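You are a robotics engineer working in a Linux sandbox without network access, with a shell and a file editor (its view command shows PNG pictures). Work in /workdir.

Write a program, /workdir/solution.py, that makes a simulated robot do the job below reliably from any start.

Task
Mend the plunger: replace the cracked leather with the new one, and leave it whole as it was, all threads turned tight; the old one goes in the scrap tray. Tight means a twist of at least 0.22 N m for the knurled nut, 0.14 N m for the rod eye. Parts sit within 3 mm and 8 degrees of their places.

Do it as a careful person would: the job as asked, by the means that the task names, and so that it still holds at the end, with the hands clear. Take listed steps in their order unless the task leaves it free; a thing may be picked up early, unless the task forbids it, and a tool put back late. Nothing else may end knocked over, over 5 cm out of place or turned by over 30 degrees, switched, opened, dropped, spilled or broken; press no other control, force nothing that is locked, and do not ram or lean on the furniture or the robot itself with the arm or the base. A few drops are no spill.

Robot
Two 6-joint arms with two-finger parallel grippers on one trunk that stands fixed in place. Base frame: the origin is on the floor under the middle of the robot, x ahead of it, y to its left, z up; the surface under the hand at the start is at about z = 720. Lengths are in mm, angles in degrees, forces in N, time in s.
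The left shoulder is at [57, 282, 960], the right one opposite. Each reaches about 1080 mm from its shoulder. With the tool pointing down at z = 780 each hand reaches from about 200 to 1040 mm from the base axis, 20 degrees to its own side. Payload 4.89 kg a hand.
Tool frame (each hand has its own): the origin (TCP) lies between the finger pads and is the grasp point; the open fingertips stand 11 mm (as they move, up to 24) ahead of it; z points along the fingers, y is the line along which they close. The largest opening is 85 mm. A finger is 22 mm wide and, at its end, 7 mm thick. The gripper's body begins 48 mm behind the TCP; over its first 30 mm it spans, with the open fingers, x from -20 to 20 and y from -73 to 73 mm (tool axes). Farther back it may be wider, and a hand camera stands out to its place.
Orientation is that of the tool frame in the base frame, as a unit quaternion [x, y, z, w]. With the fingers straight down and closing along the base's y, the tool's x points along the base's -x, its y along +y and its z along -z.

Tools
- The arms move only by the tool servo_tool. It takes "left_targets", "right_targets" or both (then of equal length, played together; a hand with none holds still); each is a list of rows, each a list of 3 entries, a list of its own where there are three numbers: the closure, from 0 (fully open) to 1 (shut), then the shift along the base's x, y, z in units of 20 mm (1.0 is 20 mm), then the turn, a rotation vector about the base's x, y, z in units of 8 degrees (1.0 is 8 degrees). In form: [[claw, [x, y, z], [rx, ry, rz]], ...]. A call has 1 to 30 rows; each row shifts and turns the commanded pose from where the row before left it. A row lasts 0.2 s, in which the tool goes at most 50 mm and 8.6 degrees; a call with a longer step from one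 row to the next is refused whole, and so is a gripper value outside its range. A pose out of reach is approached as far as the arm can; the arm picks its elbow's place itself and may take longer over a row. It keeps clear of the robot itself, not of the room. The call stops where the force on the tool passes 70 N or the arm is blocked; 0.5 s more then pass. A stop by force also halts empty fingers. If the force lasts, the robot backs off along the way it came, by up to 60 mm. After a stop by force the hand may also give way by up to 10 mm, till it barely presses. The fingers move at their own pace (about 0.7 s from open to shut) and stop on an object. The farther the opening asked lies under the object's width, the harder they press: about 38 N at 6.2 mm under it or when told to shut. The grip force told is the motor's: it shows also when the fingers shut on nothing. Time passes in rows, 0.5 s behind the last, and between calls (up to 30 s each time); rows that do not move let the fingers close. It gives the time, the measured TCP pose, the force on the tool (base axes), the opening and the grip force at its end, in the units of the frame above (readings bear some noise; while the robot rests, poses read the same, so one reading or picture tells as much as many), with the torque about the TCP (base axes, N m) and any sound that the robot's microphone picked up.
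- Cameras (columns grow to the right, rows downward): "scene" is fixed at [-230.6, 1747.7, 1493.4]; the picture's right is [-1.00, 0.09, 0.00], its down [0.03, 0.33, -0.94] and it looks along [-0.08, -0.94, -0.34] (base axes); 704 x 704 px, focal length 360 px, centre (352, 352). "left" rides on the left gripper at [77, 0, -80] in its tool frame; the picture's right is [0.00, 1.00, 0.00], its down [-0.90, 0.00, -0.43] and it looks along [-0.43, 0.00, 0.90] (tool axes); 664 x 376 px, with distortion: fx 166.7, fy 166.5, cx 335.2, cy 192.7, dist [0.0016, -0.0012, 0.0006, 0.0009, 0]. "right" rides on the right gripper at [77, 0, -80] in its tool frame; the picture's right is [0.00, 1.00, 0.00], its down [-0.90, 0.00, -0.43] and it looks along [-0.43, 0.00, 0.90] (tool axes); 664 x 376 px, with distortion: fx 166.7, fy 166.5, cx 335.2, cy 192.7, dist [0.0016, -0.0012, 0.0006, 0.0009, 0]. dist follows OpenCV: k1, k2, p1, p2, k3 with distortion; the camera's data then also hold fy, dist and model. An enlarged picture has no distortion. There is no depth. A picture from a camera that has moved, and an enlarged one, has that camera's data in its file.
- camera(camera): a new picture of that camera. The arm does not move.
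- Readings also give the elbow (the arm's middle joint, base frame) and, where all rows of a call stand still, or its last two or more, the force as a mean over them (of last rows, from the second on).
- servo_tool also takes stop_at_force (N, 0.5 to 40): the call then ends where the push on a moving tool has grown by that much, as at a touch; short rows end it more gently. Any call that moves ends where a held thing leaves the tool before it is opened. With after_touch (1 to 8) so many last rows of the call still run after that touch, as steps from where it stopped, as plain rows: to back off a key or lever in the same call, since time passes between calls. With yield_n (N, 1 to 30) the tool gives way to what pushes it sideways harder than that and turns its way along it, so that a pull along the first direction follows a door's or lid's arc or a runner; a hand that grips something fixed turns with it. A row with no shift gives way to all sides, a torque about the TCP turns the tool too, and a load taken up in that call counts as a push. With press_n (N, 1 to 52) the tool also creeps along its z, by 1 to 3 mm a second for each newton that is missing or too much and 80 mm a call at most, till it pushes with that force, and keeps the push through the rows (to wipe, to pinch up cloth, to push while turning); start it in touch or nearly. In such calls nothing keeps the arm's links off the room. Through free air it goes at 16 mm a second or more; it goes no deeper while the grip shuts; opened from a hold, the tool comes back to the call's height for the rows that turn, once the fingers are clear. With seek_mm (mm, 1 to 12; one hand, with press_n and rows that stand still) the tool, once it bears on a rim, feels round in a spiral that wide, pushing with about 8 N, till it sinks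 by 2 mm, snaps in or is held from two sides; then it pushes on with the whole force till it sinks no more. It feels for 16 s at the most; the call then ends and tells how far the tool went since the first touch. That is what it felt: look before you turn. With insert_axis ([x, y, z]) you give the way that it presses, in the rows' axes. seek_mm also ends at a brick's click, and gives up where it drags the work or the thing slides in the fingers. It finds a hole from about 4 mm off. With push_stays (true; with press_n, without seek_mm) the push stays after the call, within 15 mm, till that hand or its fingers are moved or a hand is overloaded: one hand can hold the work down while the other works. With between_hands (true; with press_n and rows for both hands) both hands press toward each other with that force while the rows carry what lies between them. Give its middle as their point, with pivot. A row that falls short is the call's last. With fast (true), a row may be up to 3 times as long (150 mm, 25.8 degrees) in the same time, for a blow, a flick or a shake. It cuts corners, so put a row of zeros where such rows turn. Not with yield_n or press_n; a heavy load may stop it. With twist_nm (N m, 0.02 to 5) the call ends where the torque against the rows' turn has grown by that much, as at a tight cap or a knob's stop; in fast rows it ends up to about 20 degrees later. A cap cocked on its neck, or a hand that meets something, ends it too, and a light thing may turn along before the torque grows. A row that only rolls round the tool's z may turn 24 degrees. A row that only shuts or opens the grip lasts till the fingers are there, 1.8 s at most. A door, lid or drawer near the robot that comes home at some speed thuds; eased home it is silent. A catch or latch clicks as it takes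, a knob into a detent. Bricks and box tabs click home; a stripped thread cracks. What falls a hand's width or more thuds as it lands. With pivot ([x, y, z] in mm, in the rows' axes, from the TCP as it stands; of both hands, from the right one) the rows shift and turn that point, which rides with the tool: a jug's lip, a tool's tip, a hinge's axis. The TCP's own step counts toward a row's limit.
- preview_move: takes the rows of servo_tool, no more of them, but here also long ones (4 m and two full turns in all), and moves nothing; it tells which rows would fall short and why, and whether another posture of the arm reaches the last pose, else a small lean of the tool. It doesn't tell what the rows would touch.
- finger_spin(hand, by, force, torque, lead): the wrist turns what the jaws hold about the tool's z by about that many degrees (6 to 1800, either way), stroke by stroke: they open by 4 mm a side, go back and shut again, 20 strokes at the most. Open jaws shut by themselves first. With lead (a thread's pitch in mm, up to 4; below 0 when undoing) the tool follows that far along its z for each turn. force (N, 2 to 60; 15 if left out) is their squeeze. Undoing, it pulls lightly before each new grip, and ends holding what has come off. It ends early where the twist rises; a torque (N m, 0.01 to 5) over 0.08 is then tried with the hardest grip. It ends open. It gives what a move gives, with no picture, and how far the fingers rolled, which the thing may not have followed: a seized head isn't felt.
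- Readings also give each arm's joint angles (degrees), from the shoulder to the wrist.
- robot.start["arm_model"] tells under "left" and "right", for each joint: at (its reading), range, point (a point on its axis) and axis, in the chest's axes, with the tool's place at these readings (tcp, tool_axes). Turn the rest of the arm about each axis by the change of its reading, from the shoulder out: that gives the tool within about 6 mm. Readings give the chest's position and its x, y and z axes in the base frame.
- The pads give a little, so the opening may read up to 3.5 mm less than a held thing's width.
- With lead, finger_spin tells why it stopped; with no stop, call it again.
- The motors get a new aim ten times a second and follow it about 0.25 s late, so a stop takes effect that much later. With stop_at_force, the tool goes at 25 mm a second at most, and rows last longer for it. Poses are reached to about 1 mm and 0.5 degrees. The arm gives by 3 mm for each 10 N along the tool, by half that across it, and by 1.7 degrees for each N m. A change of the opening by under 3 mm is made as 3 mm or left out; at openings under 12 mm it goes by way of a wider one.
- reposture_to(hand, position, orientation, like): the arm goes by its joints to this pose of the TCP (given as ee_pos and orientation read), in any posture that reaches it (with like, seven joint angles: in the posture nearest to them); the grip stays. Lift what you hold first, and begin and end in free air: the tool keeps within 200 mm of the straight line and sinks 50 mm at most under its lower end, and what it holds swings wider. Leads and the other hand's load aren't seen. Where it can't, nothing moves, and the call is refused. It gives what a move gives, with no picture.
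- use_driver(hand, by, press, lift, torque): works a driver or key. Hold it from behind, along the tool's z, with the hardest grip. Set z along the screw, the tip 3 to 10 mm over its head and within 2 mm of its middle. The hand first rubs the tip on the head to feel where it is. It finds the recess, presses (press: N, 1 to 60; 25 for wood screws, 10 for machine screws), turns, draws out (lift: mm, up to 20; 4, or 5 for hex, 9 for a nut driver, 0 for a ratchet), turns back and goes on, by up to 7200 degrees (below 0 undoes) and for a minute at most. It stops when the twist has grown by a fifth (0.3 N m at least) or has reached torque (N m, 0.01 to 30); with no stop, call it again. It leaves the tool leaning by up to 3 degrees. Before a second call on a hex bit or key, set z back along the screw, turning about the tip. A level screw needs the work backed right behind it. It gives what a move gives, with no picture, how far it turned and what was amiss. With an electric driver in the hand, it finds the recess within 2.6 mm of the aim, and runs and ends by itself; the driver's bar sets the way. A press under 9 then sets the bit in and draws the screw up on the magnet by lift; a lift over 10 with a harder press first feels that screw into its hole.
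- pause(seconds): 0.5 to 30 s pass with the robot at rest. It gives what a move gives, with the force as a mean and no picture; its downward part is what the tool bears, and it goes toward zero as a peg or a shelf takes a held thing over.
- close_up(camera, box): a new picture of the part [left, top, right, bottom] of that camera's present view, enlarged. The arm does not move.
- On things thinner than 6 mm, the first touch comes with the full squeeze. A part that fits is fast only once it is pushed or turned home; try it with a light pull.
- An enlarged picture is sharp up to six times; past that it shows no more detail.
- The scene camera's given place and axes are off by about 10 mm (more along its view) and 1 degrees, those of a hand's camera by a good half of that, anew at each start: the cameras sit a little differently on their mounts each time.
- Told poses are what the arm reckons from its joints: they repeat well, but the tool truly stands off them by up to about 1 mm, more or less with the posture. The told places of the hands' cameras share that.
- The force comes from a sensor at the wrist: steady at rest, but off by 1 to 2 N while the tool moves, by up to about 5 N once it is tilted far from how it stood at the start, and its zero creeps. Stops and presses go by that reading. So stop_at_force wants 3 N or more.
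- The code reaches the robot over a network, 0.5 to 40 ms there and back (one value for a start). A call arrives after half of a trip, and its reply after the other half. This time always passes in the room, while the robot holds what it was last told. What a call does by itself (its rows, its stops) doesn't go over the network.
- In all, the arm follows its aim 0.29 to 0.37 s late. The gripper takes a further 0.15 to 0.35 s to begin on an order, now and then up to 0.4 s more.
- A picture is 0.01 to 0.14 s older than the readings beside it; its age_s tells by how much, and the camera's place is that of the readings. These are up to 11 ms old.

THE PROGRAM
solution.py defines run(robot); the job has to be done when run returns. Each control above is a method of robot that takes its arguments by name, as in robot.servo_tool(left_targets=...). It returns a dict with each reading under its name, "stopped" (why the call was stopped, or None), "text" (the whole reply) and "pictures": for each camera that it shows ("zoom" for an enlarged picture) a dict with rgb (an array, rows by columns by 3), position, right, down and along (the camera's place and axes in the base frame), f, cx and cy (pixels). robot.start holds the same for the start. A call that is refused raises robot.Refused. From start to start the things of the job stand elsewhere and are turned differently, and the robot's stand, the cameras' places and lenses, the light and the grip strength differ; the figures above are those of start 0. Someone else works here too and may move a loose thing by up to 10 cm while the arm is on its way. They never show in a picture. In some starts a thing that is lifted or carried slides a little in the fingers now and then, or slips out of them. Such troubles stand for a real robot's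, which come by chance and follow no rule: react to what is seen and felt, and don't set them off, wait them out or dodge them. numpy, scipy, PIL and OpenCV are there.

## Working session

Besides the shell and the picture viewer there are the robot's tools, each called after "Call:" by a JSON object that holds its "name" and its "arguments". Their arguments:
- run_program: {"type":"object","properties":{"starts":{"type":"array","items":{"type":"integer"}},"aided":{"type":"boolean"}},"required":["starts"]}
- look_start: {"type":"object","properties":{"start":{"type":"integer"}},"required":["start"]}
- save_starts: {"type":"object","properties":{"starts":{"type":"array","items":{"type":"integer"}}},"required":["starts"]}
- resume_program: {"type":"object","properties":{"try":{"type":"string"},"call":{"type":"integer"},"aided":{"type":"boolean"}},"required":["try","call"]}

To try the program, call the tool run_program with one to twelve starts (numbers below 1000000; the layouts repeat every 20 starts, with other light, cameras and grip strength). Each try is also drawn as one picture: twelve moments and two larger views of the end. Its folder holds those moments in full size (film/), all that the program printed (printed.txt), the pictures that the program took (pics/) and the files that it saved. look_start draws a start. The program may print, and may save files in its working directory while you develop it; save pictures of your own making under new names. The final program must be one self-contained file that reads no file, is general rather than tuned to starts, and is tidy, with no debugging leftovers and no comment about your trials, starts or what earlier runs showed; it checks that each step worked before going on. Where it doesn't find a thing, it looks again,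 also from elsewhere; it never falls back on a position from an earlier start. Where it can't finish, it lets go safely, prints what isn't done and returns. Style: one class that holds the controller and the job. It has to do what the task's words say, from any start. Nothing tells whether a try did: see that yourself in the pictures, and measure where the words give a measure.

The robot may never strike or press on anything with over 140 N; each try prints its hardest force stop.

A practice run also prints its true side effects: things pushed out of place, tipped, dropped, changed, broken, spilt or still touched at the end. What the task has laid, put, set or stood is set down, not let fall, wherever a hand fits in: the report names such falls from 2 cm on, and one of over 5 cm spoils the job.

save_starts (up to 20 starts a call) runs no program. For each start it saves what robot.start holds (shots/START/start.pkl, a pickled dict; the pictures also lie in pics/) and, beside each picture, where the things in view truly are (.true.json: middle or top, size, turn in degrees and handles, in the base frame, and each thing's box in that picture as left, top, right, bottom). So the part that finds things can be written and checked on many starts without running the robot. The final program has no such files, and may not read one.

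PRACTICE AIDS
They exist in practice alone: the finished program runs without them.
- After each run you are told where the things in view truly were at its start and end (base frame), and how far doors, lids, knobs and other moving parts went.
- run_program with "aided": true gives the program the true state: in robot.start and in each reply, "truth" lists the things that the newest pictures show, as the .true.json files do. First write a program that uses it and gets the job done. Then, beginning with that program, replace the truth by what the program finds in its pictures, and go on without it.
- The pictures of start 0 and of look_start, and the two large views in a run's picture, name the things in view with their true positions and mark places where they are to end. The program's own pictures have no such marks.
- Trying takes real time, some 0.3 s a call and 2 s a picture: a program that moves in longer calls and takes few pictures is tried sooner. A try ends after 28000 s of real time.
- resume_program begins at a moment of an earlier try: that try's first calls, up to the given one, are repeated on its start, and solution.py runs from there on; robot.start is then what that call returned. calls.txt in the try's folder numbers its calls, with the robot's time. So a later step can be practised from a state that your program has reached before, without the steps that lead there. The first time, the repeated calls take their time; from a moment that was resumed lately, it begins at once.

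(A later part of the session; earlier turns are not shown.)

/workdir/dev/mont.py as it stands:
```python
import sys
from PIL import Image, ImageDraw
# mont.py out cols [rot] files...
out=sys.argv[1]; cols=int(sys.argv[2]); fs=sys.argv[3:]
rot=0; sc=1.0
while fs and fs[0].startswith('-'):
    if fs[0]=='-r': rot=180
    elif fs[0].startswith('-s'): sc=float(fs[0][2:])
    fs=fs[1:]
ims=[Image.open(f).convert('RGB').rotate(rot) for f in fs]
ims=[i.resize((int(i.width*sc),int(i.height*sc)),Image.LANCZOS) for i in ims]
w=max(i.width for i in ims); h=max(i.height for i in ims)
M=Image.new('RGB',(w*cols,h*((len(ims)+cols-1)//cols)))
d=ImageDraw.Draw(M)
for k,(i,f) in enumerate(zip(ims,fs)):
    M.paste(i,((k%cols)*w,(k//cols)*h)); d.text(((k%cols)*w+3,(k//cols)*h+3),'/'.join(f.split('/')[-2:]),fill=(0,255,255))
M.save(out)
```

```bash
cd /workdir && cat dev/p2_vision.py; cat dev/hooks.py
```

```text
# ---------------------------------------------------------------- pictures

SLIDING = np.diag([8.0, 8, 0, 0, 0, 0.2])
UPRIGHT = np.diag([20.0, 20, 10, 0, 0, 0.1])
ON_ROD = np.diag([0.4, 0.4, 6, 0.003, 0.003, 0.2])
LOOSE = np.diag([8.0, 8, 4, 0.15, 0.15, 0.2])
MOUNT_PLAY = (6, 6, 6, 0.012, 0.012, 0.012)


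def make_view(picture, mount):
    """A picture without distortion; mount is the camera's shift and turn from where it is told to be."""
    lens = np.diag([picture["f"], picture.get("fy", picture["f"]), 1.0])
    lens[:2, 2] = picture["cx"], picture["cy"]
    rgb = picture["rgb"].astype(np.float32)
    if picture.get("dist") is not None:
        distortion = np.array(picture["dist"], float)
        maps = cv2.initUndistortRectifyMap(lens, distortion, None, lens, rgb.shape[1::-1], cv2.CV_32F)
        rgb = cv2.remap(rgb, *maps, cv2.INTER_LINEAR, borderMode=cv2.BORDER_REPLICATE)
    log = cv2.GaussianBlur(np.log(rgb + 12), (0, 0), 0.8)
    axes = np.column_stack([picture["right"], picture["down"], picture["along"]])
    return SimpleNamespace(
        log=log, tone=np.dstack([log.mean(2), log[..., 0] - log[..., 1], log[..., 1] - log[..., 2]]),
        hidden=np.zeros(rgb.shape[:2], np.uint8), shape=rgb.shape[:2], lens=lens, mount=mount,
        told_axes=Rotation.from_matrix(axes).as_matrix(), told_eye=np.array(picture["position"], float))


def camera_pose(view):
    return (view.told_eye + view.told_axes @ view.mount[:3],
            view.told_axes @ Rotation.from_rotvec(view.mount[3:]).as_matrix())


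def project(view, points):
    eye, axes = camera_pose(view)
    seen = (points - eye) @ axes @ view.lens.T
    return np.clip(np.where(seen[..., 2:] > 1, seen[..., :2] / np.maximum(seen[..., 2:], 1), -1e4), -1e4, 1e4)


def pixels_per_mm(view, place):
    eye, axes = camera_pose(view)
    return view.lens[0, 0] / max((place - eye) @ axes[:, 2], 20)


def sample(image, pixels):
    """The image's values at a table of pixels."""
    pixels = pixels.astype(np.float32)
    return cv2.remap(image, pixels[..., 0], pixels[..., 1], cv2.INTER_LINEAR, borderMode=cv2.BORDER_REPLICATE)


def hide(view, points):
    """Mark what lies behind the hull of these points."""
    cv2.fillConvexPoly(view.hidden, cv2.convexHull(project(view, points).astype(np.int32)), 1)


def shown(view, pixels):
    """Which pixels lie in the picture and not behind the hand."""
    inner = np.clip(pixels, 3, np.array(view.shape[::-1]) - 5)
    return np.all(inner == pixels, axis=-1) & (view.hidden[inner[..., 1].astype(int), inner[..., 0].astype(int)] == 0)


def seen_from_above(view, points):
    eye = camera_pose(view)[0]
    return eye[2] - points[..., 2] > 0.6 * apart(points, eye) + 40


def in_sight(view, points, things):
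    free = shown(view, project(view, points))
    rays = unit(camera_pose(view)[0] - points)
    for thing in things:
        way = middle(thing) - points
        near = free & (np.linalg.norm(np.cross(way, rays), axis=1) < thing.kind.size)
        steps = points[near, None] + rays[near, None] * np.geomspace(0.8, 130, 36)[:, None]
        steps = (steps - thing.place) @ thing.axes
        free[near] = ~np.any([piece.contains(steps) for piece in thing.kind.pieces], axis=(0, 2))
    return free


def visible_edges(view, group, others):
    """Points on the rims and outlines of some bodies that the view shows, and the edges' directions."""
    eye, points, tangents = camera_pose(view)[0], [], []
    for thing in group:
        for piece in thing.kind.pieces:
            rim, along = piece.edges((eye - thing.place) @ thing.axes)
            points.append(rim @ thing.axes.T + thing.place)
            tangents.append(along @ thing.axes.T)
    points, tangents = np.vstack(points), np.vstack(tangents)
    free = in_sight(view, points, [*group, *others])
    return points[free], tangents[free]


def best_shift(view, scale, pixels, normals, reach):
    """The shift in pixels, of up to reach mm, at which an outline lies best on the picture's edges."""
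    shrink = min(1.0, 1.0 / scale)
    small = cv2.resize(view.log, None, fx=shrink, fy=shrink, interpolation=cv2.INTER_AREA)
    small = cv2.GaussianBlur(small, (0, 0), 0.7)
    gx, gy = (cv2.Sobel(small, cv2.CV_32F, *way, scale=1 / 8) for way in ((1, 0), (0, 1)))
    strength = (gx * gx + gy * gy).sum(2) + 0.07 ** 2
    field = np.dstack([(gx * gx - gy * gy).sum(2), 2 * (gx * gy).sum(2)]) / strength[..., None]
    span = np.arange(-np.ceil(reach * scale * shrink), np.ceil(reach * scale * shrink) + 1)
    shifts = grid(span, span).reshape(-1, 2)
    met = sample(field, (pixels + 0.5) * shrink - 0.5 + shifts[:, None])
    doubled = np.c_[normals[:, 0] ** 2 - normals[:, 1] ** 2, 2 * normals[:, 0] * normals[:, 1]]
    return shifts[np.argmax((met * doubled).sum((1, 2)))] / shrink


def nearest_edges(view, pixels, normals, reach):
    """For each point, how far along its normal the likeliest edge lies, and how clear it is."""
    steps = np.linspace(-1.5 * reach - 2, 1.5 * reach + 2, 41)
    pitch = steps[1] - steps[0]
    line = pixels[:, None] + normals[:, None] * steps[:, None]
    aside = normals[:, None, ::-1] * [1.5, -1.5]
    profile = sum(sample(view.log, line + k * aside) for k in (-1, 0, 1)) / 3
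    rise = np.linalg.norm(profile[:, 2:] - profile[:, :-2], axis=2) / (2 * pitch)
    left, mid, right = rise[:, :-2], rise[:, 1:-1], rise[:, 2:]
    offset = steps[2:-2] + pitch * 0.5 * (left - right) / np.minimum(left - 2 * mid + right, -1e-9)
    clear = np.where((mid > left) & (mid >= right), mid ** 2 / (mid ** 2 + 0.04 ** 2), 0)
    best = np.argmax(np.sqrt(clear * mid) * np.exp(-0.5 * (steps[2:-2] / reach) ** 2), axis=1)
    rows = np.arange(len(best))
    clear = clear[rows, best]
    return np.where(clear > 0, offset[rows, best], 0), clear


def fit(views, group, freedom, reach, others=(), mount_play=np.zeros(6)):
    """Move some bodies as one till their edges lie on those of the pictures; give the share that do.

    The share is never more than that in the last picture.
    freedom: columns of (shift, turn) that they may make, each as long as is likely.
    mount_play: the same for the camera on its mount, which is then corrected in place.
    """
    basis = np.zeros((12, freedom.shape[1] + 6))
    basis[:6, :-6], basis[6:, -6:] = freedom, np.diag(mount_play)
    moved, lead = np.zeros(basis.shape[1]), group[0]
    for step, radius in enumerate((2.0, 2.0, 1.5, 1.0, 0.7, 0.5, 0.4, 0.4)):
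        if step in (0, 1, 4):
            outlines = [visible_edges(view, group, others) for view in views]
            inward = np.linalg.inv(lead.axes).T
            outlines = [((points - lead.place) @ inward, along @ inward) for points, along in outlines]
        rows, misses, weights, hits = [], [], [], []
        for view, (points, along) in zip(views, outlines):
            if len(points) < 30:
                continue
            points, scale = points @ lead.axes.T + lead.place, pixels_per_mm(view, middle(lead))
            pixels = project(view, points)
            normals = unit(project(view, points + 0.1 * along @ lead.axes.T) - pixels)[:, ::-1] * [1, -1]
            shift = best_shift(view, scale, pixels, normals, reach) if step == 0 else np.zeros(2)
            offset, clear = nearest_edges(view, pixels + shift, normals, max(radius * scale, 1.2))
            eye, axes = camera_pose(view)
            seen = (points - eye) @ axes
            slope = np.c_[normals, -(normals * seen[:, :2]).sum(1) / seen[:, 2]] * view.lens[0, 0] / seen[:, 2:]
            pull = slope @ axes.T
            rows.append(np.c_[pull, np.cross(points - lead.place, pull), -slope, np.cross(slope, seen)] / scale)
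            misses.append((offset + normals @ shift) / scale)
            weights.append(clear)
            hits.append(clear * np.exp(-0.5 * (offset / max(0.4 * scale, 1.0)) ** 2))
        if not rows:
            return 0.0
        rows, misses, clear = np.vstack(rows) @ basis, np.concatenate(misses), np.concatenate(weights)
        weights = clear
        for _ in range(5):
            change = np.linalg.solve(rows.T @ (rows * weights[:, None]) + np.eye(len(moved)),
                                     rows.T @ (misses * weights) - moved)
            weights = clear / (1 + ((misses - rows @ change) / (0.5 * radius)) ** 2)
        moved += change
        change = basis @ change
        move_rigidly(group, change[:3], Rotation.from_rotvec(change[3:6]).as_matrix())
        views[0].mount += change[6:]
    return float(min(np.concatenate(hits).mean(), hits[-1].mean()))


def likeness(tones, name):
    """How well these tones, less the bench's, suit a thing: from 0 to 1."""
    return np.exp(-0.5 * (((tones - KINDS[name].colour) / KINDS[name].spread) ** 2).sum(-1))


def colour_match(view, thing, others, wood):
    """How well the picture's colour suits a thing where it should show, be it in shade or glare."""
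    points = surface(thing)
    points = points[in_sight(view, points, [thing, *others])]
    if len(points) < 20:
        return 0.0
    pixels = project(view, points)
    pixels += 0.1 * (pixels.mean(0) - pixels)
    tone = np.median(sample(view.tone, pixels[None])[0], axis=0) - wood
    tone[0] = (tone[0] + thing.kind.colour[0]) / 2
    return float(likeness(tone, thing.name))


def wood_tone(view, bench):
    """The tone of the bench top in a picture from above."""
    pixels = project(view, bench)
    tones = sample(view.tone, pixels)[shown(view, pixels) & (np.abs(bench[..., 1]) < 400)]
    warm = (np.abs(tones[:, 1] - 0.33) < 0.2) & (np.abs(tones[:, 2] - 0.5) < 0.24)
    return np.median(tones[warm] if warm.sum() > 50 else view.tone.reshape(-1, 3), axis=0)


def bare_wood(view, wood):
    """1 where a picture shows a patch of wood, else 0. Paper in the shade has its hue, but is darker."""
    tone = cv2.blur(view.tone, (5, 5)) - wood
    like = np.all(np.abs(tone - [0, 0, 0.02]) < [0.8, 0.14, 0.19], axis=2) & (tone @ [1, 3, 1.5] > -0.42)
    return cv2.morphologyEx(like.astype(np.uint8), cv2.MORPH_OPEN, np.ones((9, 9), np.uint8))


def coloured_spots(view, name, wood, plane, odds, others):
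    """Yield the likeliest places of a thing in a level grid of points, by a patch of its colour and size.

    odds: how likely each point is beforehand. others: known things, whose colour counts for little.
    """
    pitch, pixels = plane[1, 0, 0] - plane[0, 0, 0], project(view, plane)
    tones = sample(view.tone, pixels) - wood
    unlike_wood = 1 - np.exp(-0.5 * ((tones / [1.0, 0.06, 0.09]) ** 2).sum(-1))
    like = likeness(tones, name) * unlike_wood * shown(view, pixels)
    known = SimpleNamespace(**{**vars(view), "hidden": view.hidden.copy()})
    for thing in others:
        for piece in thing.kind.pieces:
            hide(known, 1.08 * piece.skin @ thing.axes.T + thing.place)
    like *= np.where(shown(known, pixels), 1, 0.2)
    radius = min(KINDS[name].size, 60) / pitch
    score = (cv2.GaussianBlur(like, (0, 0), 0.6 * radius) - cv2.GaussianBlur(like, (0, 0), 1.8 * radius)) * odds
    while score.max() > 0.005:
        spot = plane.reshape(-1, 3)[score.argmax()]
        score[apart(plane, spot) < 2 * radius * pitch] = 0
        yield spot
import sys as _sys, time as _time, traceback as _tb
from PIL import Image as _Image
_fit = fit
_LOG = open("log.txt", "w", buffering=1)
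_JOB = None
def _f(v, n=1): return np.round(np.array(v, float), n).tolist()
def log(*a): print("%6.1f" % (_JOB.state.get("t", 0) if _JOB else 0), *a, file=_LOG)
def _overlay(view, group, others, name):
    im = np.clip(np.exp(view.log) - 12, 0, 255).astype(np.uint8)
    try:
        for x, y in project(view, visible_edges(view, group, others)[0]).round().astype(int): im[y, x] = (0, 255, 255)
    except Exception: pass
    im[view.hidden > 0] //= 2
    _Image.fromarray(im).save(name, quality=85)
def fit(views, group, freedom, reach, others=(), mount_play=np.zeros(6)):
    was = group[0].place.copy()
    r = _fit(views, group, freedom, reach, others, mount_play)
    who = _sys._getframe(1).f_code.co_name
    if who != "match":
        log("  fit", who, group[0].name, round(r, 2), "moved", _f(group[0].place - was), _JOB.err(group[0]), _f(views[0].mount, 4) if who == "calibrate" else "")
        for k, v in enumerate(views): _JOB.n += 1; _overlay(v, group, others, "ov_%03d_%s_%s.jpg" % (_JOB.n, who, group[0].name.split()[-1]))
    return r
class Dev(PlungerJob):
    n = 0; truth = {}; last = None
    def __init__(self, robot):
        global _JOB
        self.state = robot.start; _JOB = self
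        super().__init__(robot)
        for name in ("camera", "close_up"):
            def wrap(call):
                def f(**kw):
                    r = call(**kw); self.keep(r); return r
                return f
            try: setattr(robot, name, wrap(getattr(robot, name)))
            except Exception as e: log("no wrap", e)
    def keep(self, r):
        for t in r.get("truth") or []:
            old, where = self.truth.get(t["name"]), lambda t: np.array(t.get("centre") or t.get("top") or [0, 0, 0])
            if old and t["name"] in (*KINDS, "scrap tin") and t["name"] != self.last and np.linalg.norm(where(t) - where(old)) > 4:
                log("TRUTH MOVED", t["name"], _f(where(old)), "->", _f(where(t)), "tilt", t.get("tilt"))
            if old and t["name"] in (NUT, STAND) and t["name"] != self.last and t["name"] != (self.hold and self.hold.name) and abs(off_multiple(t.get("yaw", 0) - old.get("yaw", 0), 360)) > 1.5:
                log("TRUTH TURNED", t["name"], old.get("yaw"), "->", t.get("yaw"))
            self.truth[t["name"]] = t
        self.last = self.hold and self.hold.name
    def err(self, thing):
        t = self.truth.get(thing.name)
        if not t or "centre" not in t: return "at %s" % _f(thing.place)
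        return "err %s slant %.1f/%s" % (_f(middle(thing) - t["centre"]), slant(thing.axes), t.get("tilt"))
    def send(self, steps, **options):
        who = [_sys._getframe(k).f_code.co_name for k in (2, 1)]; held = self.hold and self.hold.name
        try: return super().send(steps, **options)
        finally:
            self.keep(self.state); s = self.state
            log("    %s>%s" % tuple(who), self.arm.side[0], len(steps), _f(np.sum(steps, 0)), "->", _f(self.pose()), "F", _f(self.load()[:3]), "M", _f(self.load()[3:], 2),
                "op", s[self.arm.side + "_opening"], s[self.arm.side + "_finger_force"], *(["H", self.err(self.things[held]), "yaw", self.truth.get(held, {}).get("yaw")] if held else []), (s["stopped"] or "")[:90], *[v for k, v in s.items() if "sound" in k and v])
    def match(self, views, guess, reach):
        r = super().match(views, guess, reach)
        others = [t for n, t in self.things.items() if n != guess.name]
        self.tried.append((r, guess, views[-1], others, colour_match(views[-1], guess, others, self.arm.wood)))
        return r
    def best_guess(self, guesses, reach, earlier=()):
        self.tried = []; t0 = _time.process_time()
        r = super().best_guess(guesses, reach, earlier)
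        if self.tried:
            s, g, v, o, c = max(self.tried, key=lambda x: x[0]); self.n += 1
            log("  guess", g.name, "#%d" % self.n, "n", len(self.tried), "score", _f(sorted([x[0] for x in self.tried])[::-1][:3], 2), "colour %.2f" % c, self.err(g), "OK" if r else "REJECTED", "cpu %.1f" % (_time.process_time() - t0))
            _overlay(v, [g], o, "ov_%03d_guess_%s.jpg" % (self.n, g.name.split()[-1]))
        else: log("  guess", guesses[0].name, "not in view")
        return r
    def plan(self, name, goal):
        t0 = _time.process_time(); p = super().plan(name, goal)
        log("PLAN", name, goal, p and (p.arm.side, _f([p.cost, p.bearing, p.tilt, p.end], 2)), "cpu %.1f" % (_time.process_time() - t0))
        return p
    def let_go(self):
        log("TROUBLE", _sys.exc_info()[1], [(n, t.get("centre"), t.get("tilt")) for n, t in self.truth.items() if n in str(_sys.exc_info()[1])]); return super().let_go()
    def release(self):
        thing = self.things[self.hold.name]; super().release(); log("RELEASED", thing.name, self.err(thing))
def run(robot):
    job = Dev(robot)
    try: job.mend()
    except Exception: _tb.print_exc(file=_sys.stdout)
    log("END")
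```

```bash
cd /workdir && python3 dev/mont.py /tmp/m027.png 2 runs/027_start5914/pics/232_scene.png runs/027_start5914/pics/233_right.png runs/027_start5914/pics/234_left.png runs/027_start5914/pics/235_zoom.png; cat runs/027_start5914/printed.txt | head -20; sed -n 175,215p runs/026_start5914/calls.txt | cut -c1-260
```

```text
{'stopped': None, 't': 361.6, 'left_ee_pos': [430.1, 330.5, 1150.3], 'left_orientation': [-0.001, 1.0, 0.0, -0.001], 'left_ft_force': [0.0, -0.3, -0.1], 'left_moment': [0.01, 0.0, -0.01], 'left_opening': 85.3, 'left_finger_force': 0.0, 'left_joint angles': [-7.0, -18.4, 0.0, 104.1, 85.7, 90.0, -6.9], 'left_elbow': [-72.1, 397.1, 1363.1], 'right_ee_pos': [463.4, 130.5, 823.9], 'right_orientation': [-0.001, 0.953, 0.0, 0.302], 'right_ft_force': [2.9, 0.3, -0.3], 'right_moment': [-0.05, 0.42, -0.02], 'right_opening': 46.3, 'right_finger_force': 30.5, 'right_joint angles': [51.7, 38.5, 0.0, 103.9, 165.9, 116.8, 45.8], 'right_elbow': [219.0, -207.9, 1291.9], "right joints allow a turn about the tool's z of": [130.0, -220.0], 'chest position': [0.2, 0.1, 959.9], 'chest axes': [[1.0, 0.0, -0.0001], [0.0, 1.0, 0.0], [0.0001, 0.0, 1.0]]}
scene [('new leather', [665.0, 286.0, 740.0], 81.0), ('follower ring', [469.0, 130.0, 797.0], 86.0), ('valve disc', [510.0, 31.0, 726.0], 89.0), ('valve weight', [610.0, -29.0, 729.0], 90.0), ('knurled nut', [710.0, -89.0, 727.0], -130.0), ('rod eye', [610.0, 71.0, 745.0], 0.0), ('cracked leather', [750.0, 71.0, 785.0], 90.0), ('scrap tin', None, 68.0), ('pump leaflet', [447.0, 384.0, 853.0], 76.0), ('leather board', [665.0, 286.0, 725.0], 81.0), ('plunger stand', [750.0, 70.0, 797.0], 90.0), ('scrap tray', [670.0, -252.0, 732.0], 68.0)]
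right [('new leather', [665.0, 286.0, 740.0], 81.0), ('follower ring', [469.0, 130.0, 797.0], 86.0), ('valve disc', [510.0, 31.0, 726.0], 89.0), ('valve weight', [610.0, -29.0, 729.0], 90.0), ('knurled nut', [710.0, -89.0, 727.0], -130.0), ('rod eye', [610.0, 71.0, 745.0], 0.0), ('cracked leather', [750.0, 71.0, 785.0], 90.0), ('scrap tin', None, 68.0), ('pump leaflet', [447.0, 384.0, 853.0], 76.0), ('leather board', [665.0, 286.0, 725.0], 81.0), ('plunger stand', [750.0, 70.0, 797.0], 90.0), ('scrap tray', [670.0, -252.0, 732.0], 68.0)]
left [('new leather', [665.0, 286.0, 740.0], 81.0), ('follower ring', [469.0, 130.0, 797.0], 86.0), ('valve disc', [510.0, 31.0, 726.0], 89.0), ('valve weight', [610.0, -29.0, 729.0], 90.0), ('knurled nut', [710.0, -89.0, 727.0], -130.0), ('rod eye', [610.0, 71.0, 745.0], 0.0), ('cracked leather', [750.0, 71.0, 785.0], 90.0), ('scrap tin', None, 68.0), ('pump leaflet', [447.0, 384.0, 853.0], 76.0), ('leather board', [665.0, 286.0, 725.0], 81.0), ('plunger stand', [750.0, 70.0, 797.0], 90.0), ('scrap tray', [670.0, -252.0, 732.0], 68.0)]
175 330.1 s servo_tool
176 333.4 s servo_tool
177 333.4 s close_up
178 338.4 s servo_tool
179 338.4 s close_up
180 338.5 s close_up
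181 338.9 s camera
182 341.0 s servo_tool
183 341.0 s close_up
184 342.0 s servo_tool
185 346.9 s servo_tool
186 348.8 s servo_tool
187 353.9 s servo_tool
188 355.0 s servo_tool
189 358.1 s servo_tool
190 359.9 s servo_tool
191 360.8 s servo_tool
192 361.6 s servo_tool
193 362.9 s servo_tool
194 364.2 s servo_tool
195 368.4 s servo_tool
196 369.3 s servo_tool
197 373.4 s servo_tool
198 374.6 s servo_tool
199 377.1 s servo_tool
200 377.2 s close_up
201 377.3 s close_up
202 379.2 s servo_tool
203 379.3 s close_up
204 379.4 s close_up
205 379.8 s camera
206 381.8 s servo_tool
207 381.9 s close_up
208 382.8 s servo_tool
209 383.7 s servo_tool
210 389.8 s servo_tool
211 392.0 s servo_tool
212 397.1 s servo_tool
213 398.2 s servo_tool
214 401.3 s servo_tool
215 403.0 s servo_tool
```

View /tmp/m027.png

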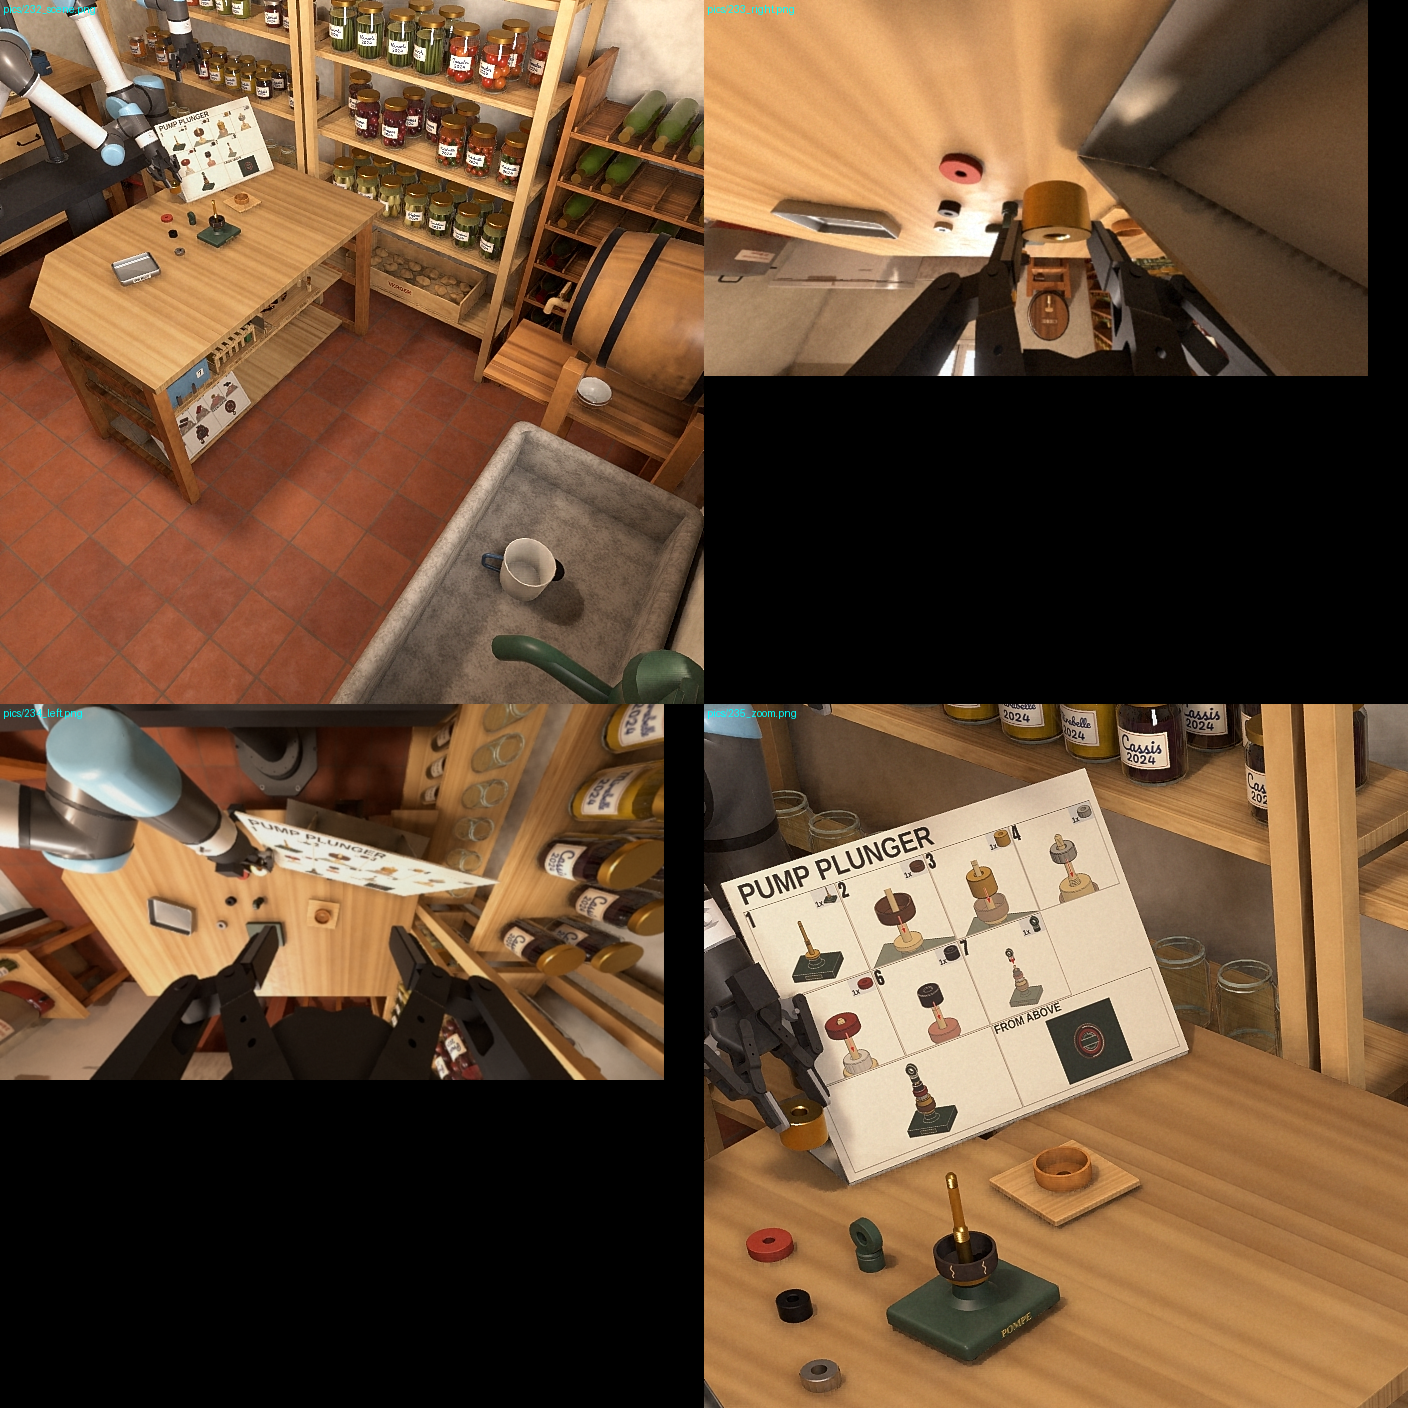

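```bash
cd /workdir && cat dev/build.py && cat dev/mock.py | head -150 && sed -n 1,260p dev/p1_geometry.py
```

```text
import sys
src = ''.join(open(f'/workdir/dev/{f}.py').read() for f in ('p1_geometry', 'p2_vision', 'p3_job'))
open('/workdir/dev/core.py', 'w').write(src)
for extra in sys.argv[1:]:
    src += '\n\n' + open(f'/workdir/dev/{extra}.py').read()
open('/workdir/solution.py', 'w').write(src)
compile(src, 'solution.py', 'exec')
print(len(src.splitlines()), 'lines')
"""Crude offline stand-in for the robot: only for finding logic errors."""
import pickle, json, sys, re, types, numpy as np, cv2
from scipy.spatial.transform import Rotation as Rot
src = open('/workdir/dev/core.py').read()
src = src.replace("return SimpleNamespace(edges=edges, contains=contains,", "return SimpleNamespace(mesh=('l', outline, axes, origin), edges=edges, contains=contains,")
src = src.replace("return SimpleNamespace(edges=lambda eye:", "return SimpleNamespace(mesh=('b', outline, half, 0), edges=lambda eye:")
src = src.replace("    wrist = tcp +", "    postures.joints = arm.at + change\n    wrist = tcp +")
C = types.ModuleType('core'); exec(compile(src, 'core.py', 'exec'), C.__dict__)
UP = C.UP; WOOD = np.array([4.86, .31, .45])
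def rgb_of(t):
    m, a, b = t; g = m + (b - a) / 3
    return np.exp([g + a, g, g - b]) - 12
def quads(piece):
    k, o, a, org = piece.mesh; Q = []
    for p, q in zip(o, np.roll(o, -1, 0)):
        n = int(np.linalg.norm(q - p) / 6) + 1
        for u, v in zip(np.linspace(p, q, n + 1), np.linspace(p, q, n + 1)[1:]):
            if k == 'l':
                t = np.linspace(0, 2 * np.pi, 33); ring = lambda w: np.c_[w[0] * np.cos(t), w[0] * np.sin(t), np.full(33, w[1])] @ a.T + org
                A, B = ring(u), ring(v); Q += list(np.stack([A[:-1], A[1:], B[1:], B[:-1]], 1))
            elif q is not o[0] and not np.allclose(q, o[0]):
                c = np.array([[1, 1], [-1, 1], [-1, -1], [1, -1], [1, 1]]); ring = lambda w: np.c_[c * (a - w[0]), np.full(5, w[1])]
                A, B = ring(u), ring(v); Q += list(np.stack([A[:-1], A[1:], B[1:], B[:-1]], 1))
    if k == 'b': Q.append(np.c_[np.array([[1, 1], [-1, 1], [-1, -1], [1, -1]]) * (a - o[-1, 0]), np.full(4, o[-1, 1])])
    return np.array(Q)
MESH = {n: [quads(p) for p in k.pieces] for n, k in C.KINDS.items()}
class Refused(Exception): pass
class Fake:
    Refused = Refused
    def __init__(s, start, seed=0, slip=0., move=0.):
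        s.rng = np.random.default_rng(seed); s.slip, s.mv = slip, move
        d = pickle.load(open(f'/workdir/shots/{start}/start.pkl', 'rb')); T = {}
        for c in ('left', 'right', 'scene'):
            for t in json.load(open(f'/workdir/shots/{start}/pics/000_{c}.true.json'))['things']: T[t['name']] = t
        S = np.r_[T['cracked leather']['centre'][:2], 720.]; yaw = T['cracked leather']['yaw']; s.S = S
        s.th = {C.STAND: C.body(C.STAND, S, C.turn(UP, yaw + 90))}
        for n in (C.OLD, *C.ABOVE_LEATHER): s.th[n] = C.body(n, S + UP * C.KINDS[n].seat, C.turn(UP, yaw + 90))
        s.th[C.NEW] = C.body(C.NEW, np.r_[T['new leather']['centre'][:2], 730.]); s.board = s.th[C.NEW].place.copy()
        s.th[C.TRAY] = C.body(C.TRAY, np.r_[T['scrap tin']['top'][:2], 720.], C.turn(UP, T['scrap tin']['yaw']))
        sg = -np.sign(yaw); s.leaf = S + sg * np.array([250, -310, 0]); s.sg = sg
        s.thread = {C.EYE: 0., C.NUT: 0.}
        s.arms = {h: C.make_arm(h, d) for h in ('left', 'right')}
        s.p = {h: np.array(d[h + '_ee_pos']) for h in s.arms}; s.R = {h: Rot.from_quat(d[h + '_orientation']).as_matrix() for h in s.arms}
        s.az = {h: 0. for h in s.arms}; s.op = {h: 85. for h in s.arms}; s.held = {h: None for h in s.arms}
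        s.F = {h: np.zeros(6) for h in s.arms}; s.t = 0; s.calls = 0; s.pics = 0; s.wind = 0; s.events = []
        s.mount = {h: np.r_[s.rng.normal(0, 3.5, 3), s.rng.normal(0, .008, 3)] for h in s.arms}
        s.start = dict(d, **s.reply()); s.start['pictures'] = {h: s.camera(h)['pictures'][h] for h in s.arms}
    def pose(s, h): R = s.R[h]; return np.r_[s.p[h], s.az[h], np.degrees(np.arctan2(R[2, 0], -R[2, 2]))]
    def reply(s, stopped=None):
        r = dict(stopped=stopped, text='', t=round(s.t, 1))
        for h in s.arms:
            spare, _ = C.postures(s.arms[h], s.pose(h)[None]); q = C.postures.joints[0]
            if spare[0] < -0.5: s.note('OUT OF REACH', h, s.pose(h).round(), q.round())
            r.update({h + '_ee_pos': s.p[h].round(1).tolist(), h + '_orientation': Rot.from_matrix(s.R[h]).as_quat().round(4).tolist(), h + '_opening': s.op[h],
                      h + '_ft_force': s.F[h][:3].tolist(), h + '_moment': s.F[h][3:].tolist(), h + '_joint angles': np.insert(q, 2, 0).tolist(), h + '_finger_force': 20 * bool(s.held[h])})
        return r
    def note(s, *a): s.events.append(a); print('   [mock %.0f]' % s.t, *a)
    def floor(s, t):
        if C.apart(t.place, s.S) < 4 and C.slant(t.axes) < 8 and t.place[2] > 760:
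            if t.name in s.thread: return t.place[2]
            return 720 + t.kind.seat + 6 * t.kind.pitch
        m = C.middle(t)
        if C.apart(m, s.S) < 22: return 874
        on = lambda n: np.all(np.abs((m - s.th[n].place) @ s.th[n].axes)[:2] < C.KINDS[n].skin.max(0)[:2])
        return 720 + max(24 * on(C.STAND), 4 * on(C.TRAY), 10 * (C.apart(m, s.board) < 55))
    def drop(s, t, slip):
        fall = C.lowest(t) - s.floor(t)
        if fall > 3 and not slip: s.note('FALL', t.name, round(fall, 1))
        if C.apart(t.place, s.S) < 4 and C.lowest(t) > 760 and C.slant(t.axes) < 8: t.place[2] -= fall; return
        axes, spot = t.axes, C.middle(t)
        if t.name == C.EYE and C.slant(axes) > 60:
            flat = abs(axes[2, 0]) > .7; axes = C.turn(UP, C.heading(axes[:, 2]) + 90 * (not flat)) @ t.kind.fallen[1 - flat][0]
        if fall > 60:
            axes = C.turn(UP, s.rng.uniform(0, 360)) @ [np.eye(3), *[f for f, _ in t.kind.fallen] * 2][s.rng.integers(1 + 2 * len(t.kind.fallen))]
            for k in range(100):
                spot = C.middle(t) + s.rng.normal(0, 20 + k, 3); e = np.abs(spot - s.S)[:2] - [55, 65]
                if (e.max() > t.kind.size or (e.max() < -8 and C.apart(spot, s.S) > 20 + t.kind.size)) and all(o is t or o.name == C.STAND or o.place[2] > 760 or C.apart(spot, C.middle(o)) > o.kind.size + t.kind.size for o in s.th.values()): break
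        n = C.laid(t.name, axes, np.r_[spot[:2], 720]); t.place, t.axes = n.place, n.axes; t.place[2] += s.floor(t) - 720
        if slip: s.note('SLIP', t.name, 'to', C.middle(t).round(), 'slant', round(C.slant(t.axes)))
    def servo_tool(s, left_targets=None, right_targets=None, stop_at_force=None, twist_nm=None, pivot=None, **kw):
        h = 'left' if left_targets else 'right'; rows = left_targets or right_targets; s.calls += 1; s.t += .5
        assert 1 <= len(rows) <= 30; json.dumps([rows, pivot]); m0 = s.F[h][5]
        for claw, d, w in rows:
            d, w = np.array(d) * 20, np.array(w) * 8; s.t += max(.2, np.linalg.norm(d) / 25 if stop_at_force else 0)
            pure = np.linalg.norm(np.cross(w, s.R[h][:, 2])) < .4 and np.linalg.norm(d) < 1
            if np.linalg.norm(d) > 50 or np.linalg.norm(w) > (24 if pure else 8.6): raise Refused('row too long %s %s' % (d, w))
            want = 85 * (1 - claw); H = s.held[h]
            if abs(want - s.op[h]) > 3 and not (H and want < s.op[h]) and not np.any(d) and not np.any(w): s.t += .9
            if H and want > s.op[h]:
                s.held[h] = None; s.F[h][:] = 0; s.wind = 0; t = H[0]; H = None
                if t.name not in s.thread: s.drop(t, False)
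            if not H:
                if want < s.op[h] - 1:
                    for t in s.th.values():
                        L = (C.surface(t) - s.p[h]) @ s.R[h]; tip = C.fingertip(12 if t.name == C.EYE else min(np.ptp(t.kind.skin[:, 0]), 60))
                        L = L[(np.abs(L[:, 0]) < 11) & (L[:, 2] < tip - 1) & (L[:, 2] > tip - 38) & (np.abs(L[:, 1]) < s.op[h] / 2)]
                        if t.kind.seat and len(L) > 8 and np.ptp(L[:, 1]) > want:
                            if t.name == C.EYE and C.slant(t.axes) < 10:
                                a = C.off_multiple(C.heading(s.R[h][:, 1]) - C.heading(t.axes[:, 0]), 180); t.axes = C.turn(UP, a) @ t.axes
                                if t.name in s.thread: s.thread[t.name] += a
                                want = 12.
                            else: want = round(float(np.ptp(L[:, 1])), 1)
                            if t.name not in s.thread: t.place = t.place - s.R[h][:, 1] * ((C.middle(t) - s.p[h]) @ s.R[h][:, 1])
                            H = s.held[h] = [t, (t.place - s.p[h]) @ s.R[h], s.R[h].T @ t.axes]; break
                s.op[h] = want
            Q = C.turn(w, 1); old = s.p[h].copy()
            if pivot is not None: pv = np.array(pivot); d = d + pv - Q @ pv; pivot = Q @ pv
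            s.p[h] = s.p[h] + d; s.R[h] = Q @ s.R[h]; s.az[h] += C.off_multiple(C.heading(s.R[h][:, 1]) - 90 - s.az[h], 360)
            if H:
                t = H[0]; goal = s.p[h] + s.R[h] @ H[1]; k = t.kind
                if t.name not in s.thread and k.pitch and C.apart(goal, s.S) < 3.5 and goal[2] < 720 + k.seat + 6 * k.pitch + .01 and goal[2] > 790 and w[2] < -1: s.thread[t.name] = 2160.
                if t.name in s.thread:
                    a = s.thread[t.name] + w[2] - s.wind; s.wind = max(-a, 0); s.thread[t.name] = a = max(a, 0)
                    t.place = s.S + UP * (k.seat + a / 360 * k.pitch); t.axes = s.R[h] @ H[2]
                    s.F[h][2] = 2.3 * (t.place[2] - goal[2]); s.F[h][5] = (max(1 - a / 20, 0) * k.twist / .6 + .2 * s.wind + .02) if w[2] <= 0 else 0
                    if a > 2160: del s.thread[t.name]
                    if twist_nm and w[2] < 0 and s.F[h][5] - m0 > twist_nm: return s.reply('torque grew')
                    continue
                t.place, t.axes = goal, s.R[h] @ H[2]; pen = s.floor(t) - C.lowest(t); s.F[h][2] = 2.3 * max(pen, 0) - .8
                if pen > 0:
                    if stop_at_force and d[2] < 0: s.p[h][2] += pen; t.place[2] += pen; s.F[h][2] = 0; return s.reply('force')
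                    if pen > 4: s.note('RAM', t.name, pen, t.place.round())
                    t.place[2] += pen
                elif pen < -15 and s.rng.random() < s.slip * np.linalg.norm(d) / 300:
                    s.held[h] = None; s.op[h] = 0; s.drop(t, True); return s.reply('the held thing left the tool')
            elif s.mv and s.rng.random() < s.mv * np.linalg.norm(d) / 1000:
                loose = [t for t in s.th.values() if t.name != C.STAND and t.place[2] < 740 and t.name != C.OLD and (t.name != C.TRAY or s.th[C.OLD].place[2] > 760)]
                if loose:
                    t = min(loose, key=lambda t: C.apart(t.place, s.p[h]))
                    for _ in range(30):
                        q = t.place + np.r_[s.rng.uniform(-70, 70, 2), 0]
                        if np.linalg.norm(q - s.p[h]) > 100 and q[0] > 400 and all(o is t or o.place[2] > 760 or C.apart(q, o.place) > min(o.kind.size, 90) + t.kind.size + 10 for o in s.th.values()) and not np.all(np.abs(q - s.leaf)[:2] < np.array([100, 210]) + t.kind.size):
                            t.place = q
                            if t.name != C.TRAY: t.place[2] += s.floor(t) - C.lowest(t)
                            s.note('MOVED', t.name, q.round()); break
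            for t in s.th.values():
                if H and t is H[0] or np.linalg.norm(C.middle(t) - s.p[h]) > 260: continue
                L = (C.surface(t) - s.p[h]) @ s.R[h]; L[:, 1] = np.abs(L[:, 1])
                g = [C.box_gaps(L, lo, hi) for lo, hi, _ in C.hand_boxes(s.op[h], s.op[h])]
                if min(g) < -.3:
                    if stop_at_force and d[2] < 0: s.p[h] = old; s.note('touch', t.name, int(np.argmin(g))); return s.reply('force')
                    s.note('HIT', t.name, np.round(g, 1), s.pose(h).round())
        return s.reply()
    def render(s, h, f, cx, cy):
        a = s.arms[h]; E0, A0 = s.p[h] + s.R[h] @ a.camera_place, s.R[h] @ a.camera_axes
        E, A = E0 + A0 @ s.mount[h][:3], A0 @ Rot.from_rotvec(s.mount[h][3:]).as_matrix(); s.pics += 1
        im = np.zeros((376 * 2, 664 * 2, 3), np.uint8); im[:] = (130, 60, 45)
        def draw(Q, col, sort=True):
            N = C.unit(np.cross(Q[:, 2] - Q[:, 0], Q[:, 3] - Q[:, 1])); P = (Q - E) @ A; sh = .8 + .3 * (N @ [.3, .3, .9])
            ok = (P[..., 2].min(1) > 5) & ((((Q[:, 0] - E) * N).sum(1) < 0) | (not sort))
"""Mend the pump plunger: take it apart, change its leather and screw it together again.

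Things are found by their colour and placed by fitting their outlines to enlarged pictures.
A hand's pose is [x, y, z, bearing, tilt]: the fingers always close along a level line, and a
tilt above zero puts the camera on top. Lengths are in mm, angles in degrees.
A step that goes wrong raises InterruptedError and is begun again with a fresh look;
RuntimeError ends the job.
"""
from itertools import chain, islice, product
from types import SimpleNamespace

import cv2
import numpy as np
from scipy.spatial import cKDTree
from scipy.spatial.transform import Rotation

AHEAD, LEFT, UP = np.eye(3)


def turn(axis, degrees):
    """Rotation matrix about a unit axis."""
    return Rotation.from_rotvec(np.multiply(axis, degrees), degrees=True).as_matrix()


def unit(v):
    return v / (np.linalg.norm(v, axis=-1, keepdims=True) + 1e-9)


def apart(a, b):
    """Distance as seen from above."""
    return np.linalg.norm(a[..., :2] - b[..., :2], axis=-1)


def heading(v):
    return np.degrees(np.arctan2(v[1], v[0]))


def slant(axes):
    """How far the z of these axes leans from the vertical."""
    return np.degrees(np.arccos(np.clip(axes[2, 2], -1, 1)))


def squared(axes):
    """These axes stood straight up, or on their head, if they nearly are."""
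    if abs(off_multiple(slant(axes), 180)) > 12:
        return axes
    return turn(UP, heading(axes[:, 0])) @ turn(AHEAD, 180 * (axes[2, 2] < 0))


def off_multiple(value, period):
    """By how much a value lies over the nearest multiple of period."""
    return (value + period / 2) % period - period / 2


def grid(*ranges):
    return np.stack(np.meshgrid(*ranges, indexing="ij"), -1).astype(float)


# ---------------------------------------------------------------- shapes

def lathe(outline, axes=np.eye(3), origin=(0, 0, 0)):
    """A turned piece, from its outline of (radius, height), listed anticlockwise from the foot."""
    outline = np.array(outline, float)
    low = outline[:, 1].min() - 1
    cells = np.round((outline - [0, low]) * 4).astype(np.int32)
    section = cv2.fillPoly(np.zeros(cells.max(0)[::-1] + 5, np.uint8), [cells], 1)
    section = cv2.erode(section, np.ones((3, 3), np.uint8)) > 0

    def ring(r, z, density):
        a = np.linspace(0, 2 * np.pi, int(density * (10 + r)), endpoint=False) + z
        return np.c_[r * np.cos(a), r * np.sin(a), np.full_like(a, z)]

    rims = np.vstack([ring(r, z, 1.6) for r, z in outline if r > 1])
    skin = np.vstack([ring(*point, 1.0) for p, q in zip(outline, outline[1:])
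                      for point in np.linspace(p, q, int(np.linalg.norm(q - p) / 4) + 1, endpoint=False)])
    flanks = np.array([[*point, (q[0] - p[0]) / (q[1] - p[1])]
                       for p, q in zip(outline, outline[1:]) if q[1] - p[1] > 3
                       for point in np.linspace(p, q, int((q[1] - p[1]) / 2) + 2)[1:-1]])

    def edges(eye):
        eye = (eye - origin) @ axes
        r, z, slope = flanks.T
        reach = (r + slope * (eye[2] - z)) / max(np.hypot(*eye[:2]), 1e-6)
        r, z, slope, reach = (np.tile(v[np.abs(reach) < 1], 2) for v in (r, z, slope, reach))
        a = np.arctan2(eye[1], eye[0]) + np.arccos(reach) * np.repeat([1, -1], len(r) // 2)
        sides = np.c_[r * np.cos(a), r * np.sin(a), z]
        along = np.c_[slope * np.cos(a), slope * np.sin(a), np.ones_like(a)]
        return np.vstack([rims, sides]) @ axes.T + origin, unit(np.vstack([np.cross(UP, rims), along])) @ axes.T

    def contains(p):
        p = (p - origin) @ axes
        column = np.minimum(np.hypot(p[..., 0], p[..., 1]) * 4 + 0.5, section.shape[1] - 1)
        row = np.clip((p[..., 2] - low) * 4 + 0.5, 0, section.shape[0] - 1)
        return section[row.astype(int), column.astype(int)]

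    return SimpleNamespace(edges=edges, contains=contains, skin=skin @ axes.T + origin)


def tube(outer, inner, low, high, **frame):
    """A ring with bevelled outer edges."""
    return lathe([(inner, low), (outer - 1, low), (outer, low + 1),
                  (outer, high - 1), (outer - 1, high), (inner, high)], **frame)


def block(length, width, outline):
    """An oblong piece on z = 0, from its outline of (inset, height), listed from the foot inward."""
    half = np.array([length / 2, width / 2])
    outline = np.array(outline, float)
    points, tangents = [], []
    for inset, z in outline:
        for k, side in ((0, -1), (0, 1), (1, -1), (1, 1)):
            run = np.arange(10 - half[k], half[k] - 9, 4.0)
            line = np.full((len(run), 3), z)
            line[:, k], line[:, 1 - k] = run, side * (half[1 - k] - inset)
            points.append(line)
            tangents.append(np.tile(np.eye(3)[k], (len(run), 1)))
    points, tangents = np.vstack(points), np.vstack(tangents)
    face = grid(*(np.linspace(-h, h, 22) for h in half - outline[-1, 0]), outline[-1:, 1]).reshape(-1, 3)

    def contains(p):
        inset = (half - np.abs(p[..., :2])).min(-1)
        top = np.minimum(*(np.interp(inset + step, *outline.T) for step in (-0.3, 0.3)))
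        return (inset > 0.3) & (p[..., 2] < top - 0.3)

    return SimpleNamespace(edges=lambda eye: (points, tangents), contains=contains, skin=np.vstack([points, face]))


def kind(pieces, colour, spread, seat=0.0, grip=2.0, squeeze=85, period=0, pitch=0.0, twist=0.0, sided=False,
         fallen=()):
    """What is known of a thing, with its foot at the origin.

    colour, spread: its tone less that of the bench. seat: its foot's height on the stand.
    grip: the fingertips' height over its foot. squeeze: how far under its width the fingers are sent.
    period: the turn after which it looks the same (0 if round). pitch, twist: of its thread.
    sided: whether its top and foot must not be changed over. fallen: other ways to lie, each with its period.
    """
    skin = np.vstack([piece.skin for piece in pieces])
    height = skin[:, 2].max()
    return SimpleNamespace(
        pieces=pieces, skin=skin, colour=np.array(colour), spread=np.array(spread), height=height,
        size=np.linalg.norm(skin - UP * height / 2, axis=1).max(), seat=seat, grip=grip, squeeze=squeeze,
        period=period, pitch=pitch, twist=twist, sided=sided, fallen=fallen)


EYE, WEIGHT, DISC, NUT, FOLLOWER = "rod eye", "valve weight", "valve disc", "knurled nut", "follower ring"
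OLD, NEW, STAND, TRAY = "cracked leather", "new leather", "plunger stand", "scrap tray"
CUP = [lathe([(7.5, 0), (26, 0), (28.4, 4), (29, 20), (26, 20), (25, 6), (23.5, 4), (7.5, 4)])]
ROD_OUTLINE = [(0, 49), (21.5, 49), (21.5, 55), (6, 55), (6, 102), (5, 103), (5, 151.5), (2.8, 154), (0, 154)]
RING_FALLEN = [(turn(LEFT, 90), 180)]
CUP_FALLEN = [(turn(LEFT, 90), 360), (turn(LEFT, 180), 0)]
EYE_FALLEN = [(turn(LEFT, 102), 360), (turn(AHEAD, 83), 360)]
KINDS = {
    EYE: kind([tube(13, 5.5, 0, 20), tube(17, 7.5, -6, 6, axes=turn(LEFT, 90), origin=34 * UP)],
              (-0.65, -0.27, -0.2), (0.55, 0.13, 0.15),
              seat=142, grip=23, period=180, pitch=1.5, twist=0.14, sided=True, fallen=EYE_FALLEN),
    WEIGHT: kind([tube(16, 6.6, 0, 18)], (-1.7, -0.06, -0.29), (0.5, 0.18, 0.18), seat=115, fallen=RING_FALLEN),
    DISC: kind([tube(22, 6.6, 0, 12)], (-0.65, 0.52, -0.21), (0.6, 0.2, 0.18),
               seat=103, squeeze=3.5, fallen=RING_FALLEN),
    NUT: kind([tube(17.5, 7.7, 0, 14)], (-0.25, -0.1, -0.24), (0.6, 0.11, 0.14),
              seat=89, pitch=2.0, twist=0.22, fallen=RING_FALLEN),
    FOLLOWER: kind([tube(23, 7.5, 0, 30)], (-0.3, 0.03, 0.35), (0.55, 0.12, 0.17),
                   seat=59, grip=17.5, fallen=RING_FALLEN),
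    OLD: kind(CUP, (-1.5, -0.08, -0.25), (0.55, 0.18, 0.18), seat=55, squeeze=9, fallen=CUP_FALLEN),
    NEW: kind(CUP, (-0.45, 0.17, 0.23), (0.4, 0.09, 0.14), seat=55, squeeze=9, sided=True, fallen=CUP_FALLEN),
    STAND: kind([block(110, 130, [(0, 0), (0.01, 21), (3, 24)]), lathe([(0, 24), (17, 24), (15, 46), (0, 46)]),
                 lathe(ROD_OUTLINE)], (-0.45, -0.31, -0.24), (0.5, 0.13, 0.15), period=180),
    TRAY: kind([block(140, 120, [(0, 0), (0.01, 25), (3, 25), (3.01, 4)])], (0.25, -0.22, -0.33), (0.5, 0.12, 0.15),
               period=180),
}


def body(name, place, axes=np.eye(3)):
    return SimpleNamespace(name=name, kind=KINDS[name], place=np.array(place, float), axes=np.array(axes))


def surface(thing):
    return thing.kind.skin @ thing.axes.T + thing.place


def middle(thing):
    return thing.place + thing.axes[:, 2] * thing.kind.height / 2


def lowest(thing):
    return surface(thing)[:, 2].min()


def laid(name, axes, spot):
    """A body that rests with its middle over a spot."""
    thing = body(name, spot, axes)
    thing.place += spot - [*middle(thing)[:2], lowest(thing)]
    return thing


def move_rigidly(group, shift, rotation):
    """Shift some bodies as one, and turn them about the foot of the first."""
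    pivot = group[0].place
    for thing in group:
        thing.place, thing.axes = pivot + shift + rotation @ (thing.place - pivot), rotation @ thing.axes


# ---------------------------------------------------------------- arms

def frames(poses):
    """The tool's axes at these poses."""
    return Rotation.from_euler("ZY", poses[..., 3:5], degrees=True).as_matrix() * [-1, 1, -1]


def fingertip(opening):
    """How far the fingertips stand ahead of the TCP."""
    return np.sqrt(57 ** 2 - max(opening / 2 - 5, 0) ** 2) - 33


def hand_boxes(narrow, wide):
    """Boxes round one half of a hand that opens from narrow to wide: two corners, and the room wanted."""
    tip = fingertip(narrow)
    return [((-11, narrow / 2, tip - 38), (11, wide / 2 + 8, tip), 7),
            ((-14, narrow / 2, -48), (14, wide / 2 + 30, tip - 32), 12),
            ((-20, 0, -78), (20, 73, -48), 12),
            ((-40, 0, -150), (40, 42, -78), 18),
            ((40, 0, -115), (95, 25, -70), 18)]


def box_gaps(points, low, high):
    """For each set of points, the least distance to a box; below zero inside it."""
    out = np.maximum(np.float32(low) - points, points - np.float32(high))
    return (np.linalg.norm(np.maximum(out, 0), axis=-1) + np.minimum(out.max(-1), 0)).min(-1)


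def box_corners(low, high):
    return grid(*zip(low, high)).reshape(-1, 3)


def make_arm(side, start):
    """An arm's chain of joints in the base frame, and its camera's place on the tool."""
    model, picture = start["arm_model"][side], start["pictures"][side]
    chest, chest_axes = np.array(start["chest position"]), np.array(start["chest axes"])
    used = [k for k, (low, high) in enumerate(model["range"]) if high > low]
    tool = Rotation.from_quat(start[side + "_orientation"]).as_matrix()
    camera = make_view(picture, np.zeros(6))
    return SimpleNamespace(
        side=side, at=np.array(model["at"])[used], range=np.array(model["range"])[used],
        points=np.array(model["point"])[used] @ chest_axes + chest, axes=np.array(model["axis"])[used] @ chest_axes,
        tcp=np.array(model["tcp"]) @ chest_axes + chest, tool=tool, claw=0.0, mount=camera.mount, rod=None,
        lens=camera.lens, shape=camera.shape, camera_axes=tool.T @ camera.told_axes,
        camera_place=(camera.told_eye - start[side + "_ee_pos"]) @ tool, wood=None, troubles=[])


def bearing_of(arm, joints):
    """The bearing, with its whole turns, that the first and last joint give a hand that points down."""
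    return heading(arm.tool[:, 1]) - 90 + (np.array(joints)[[0, -1]] - arm.at[[0, -1]]) @ arm.axes[[0, -1], 2]


def postures(arm, poses):
    """For each pose: degrees left to the nearest joint's end, and points from the elbow to the hand."""
    count, goal_axes = len(poses), frames(poses)
    change = np.zeros((count, 6))
    swing = heading((poses[:, :3] - arm.points[0]).T) - heading(arm.tcp - arm.points[0])
    change[:, 0] = swing * arm.axes[0, 2]
    change[:, 5] = (poses[:, 3] - bearing_of(arm, arm.at) - swing) * arm.axes[5, 2]
```

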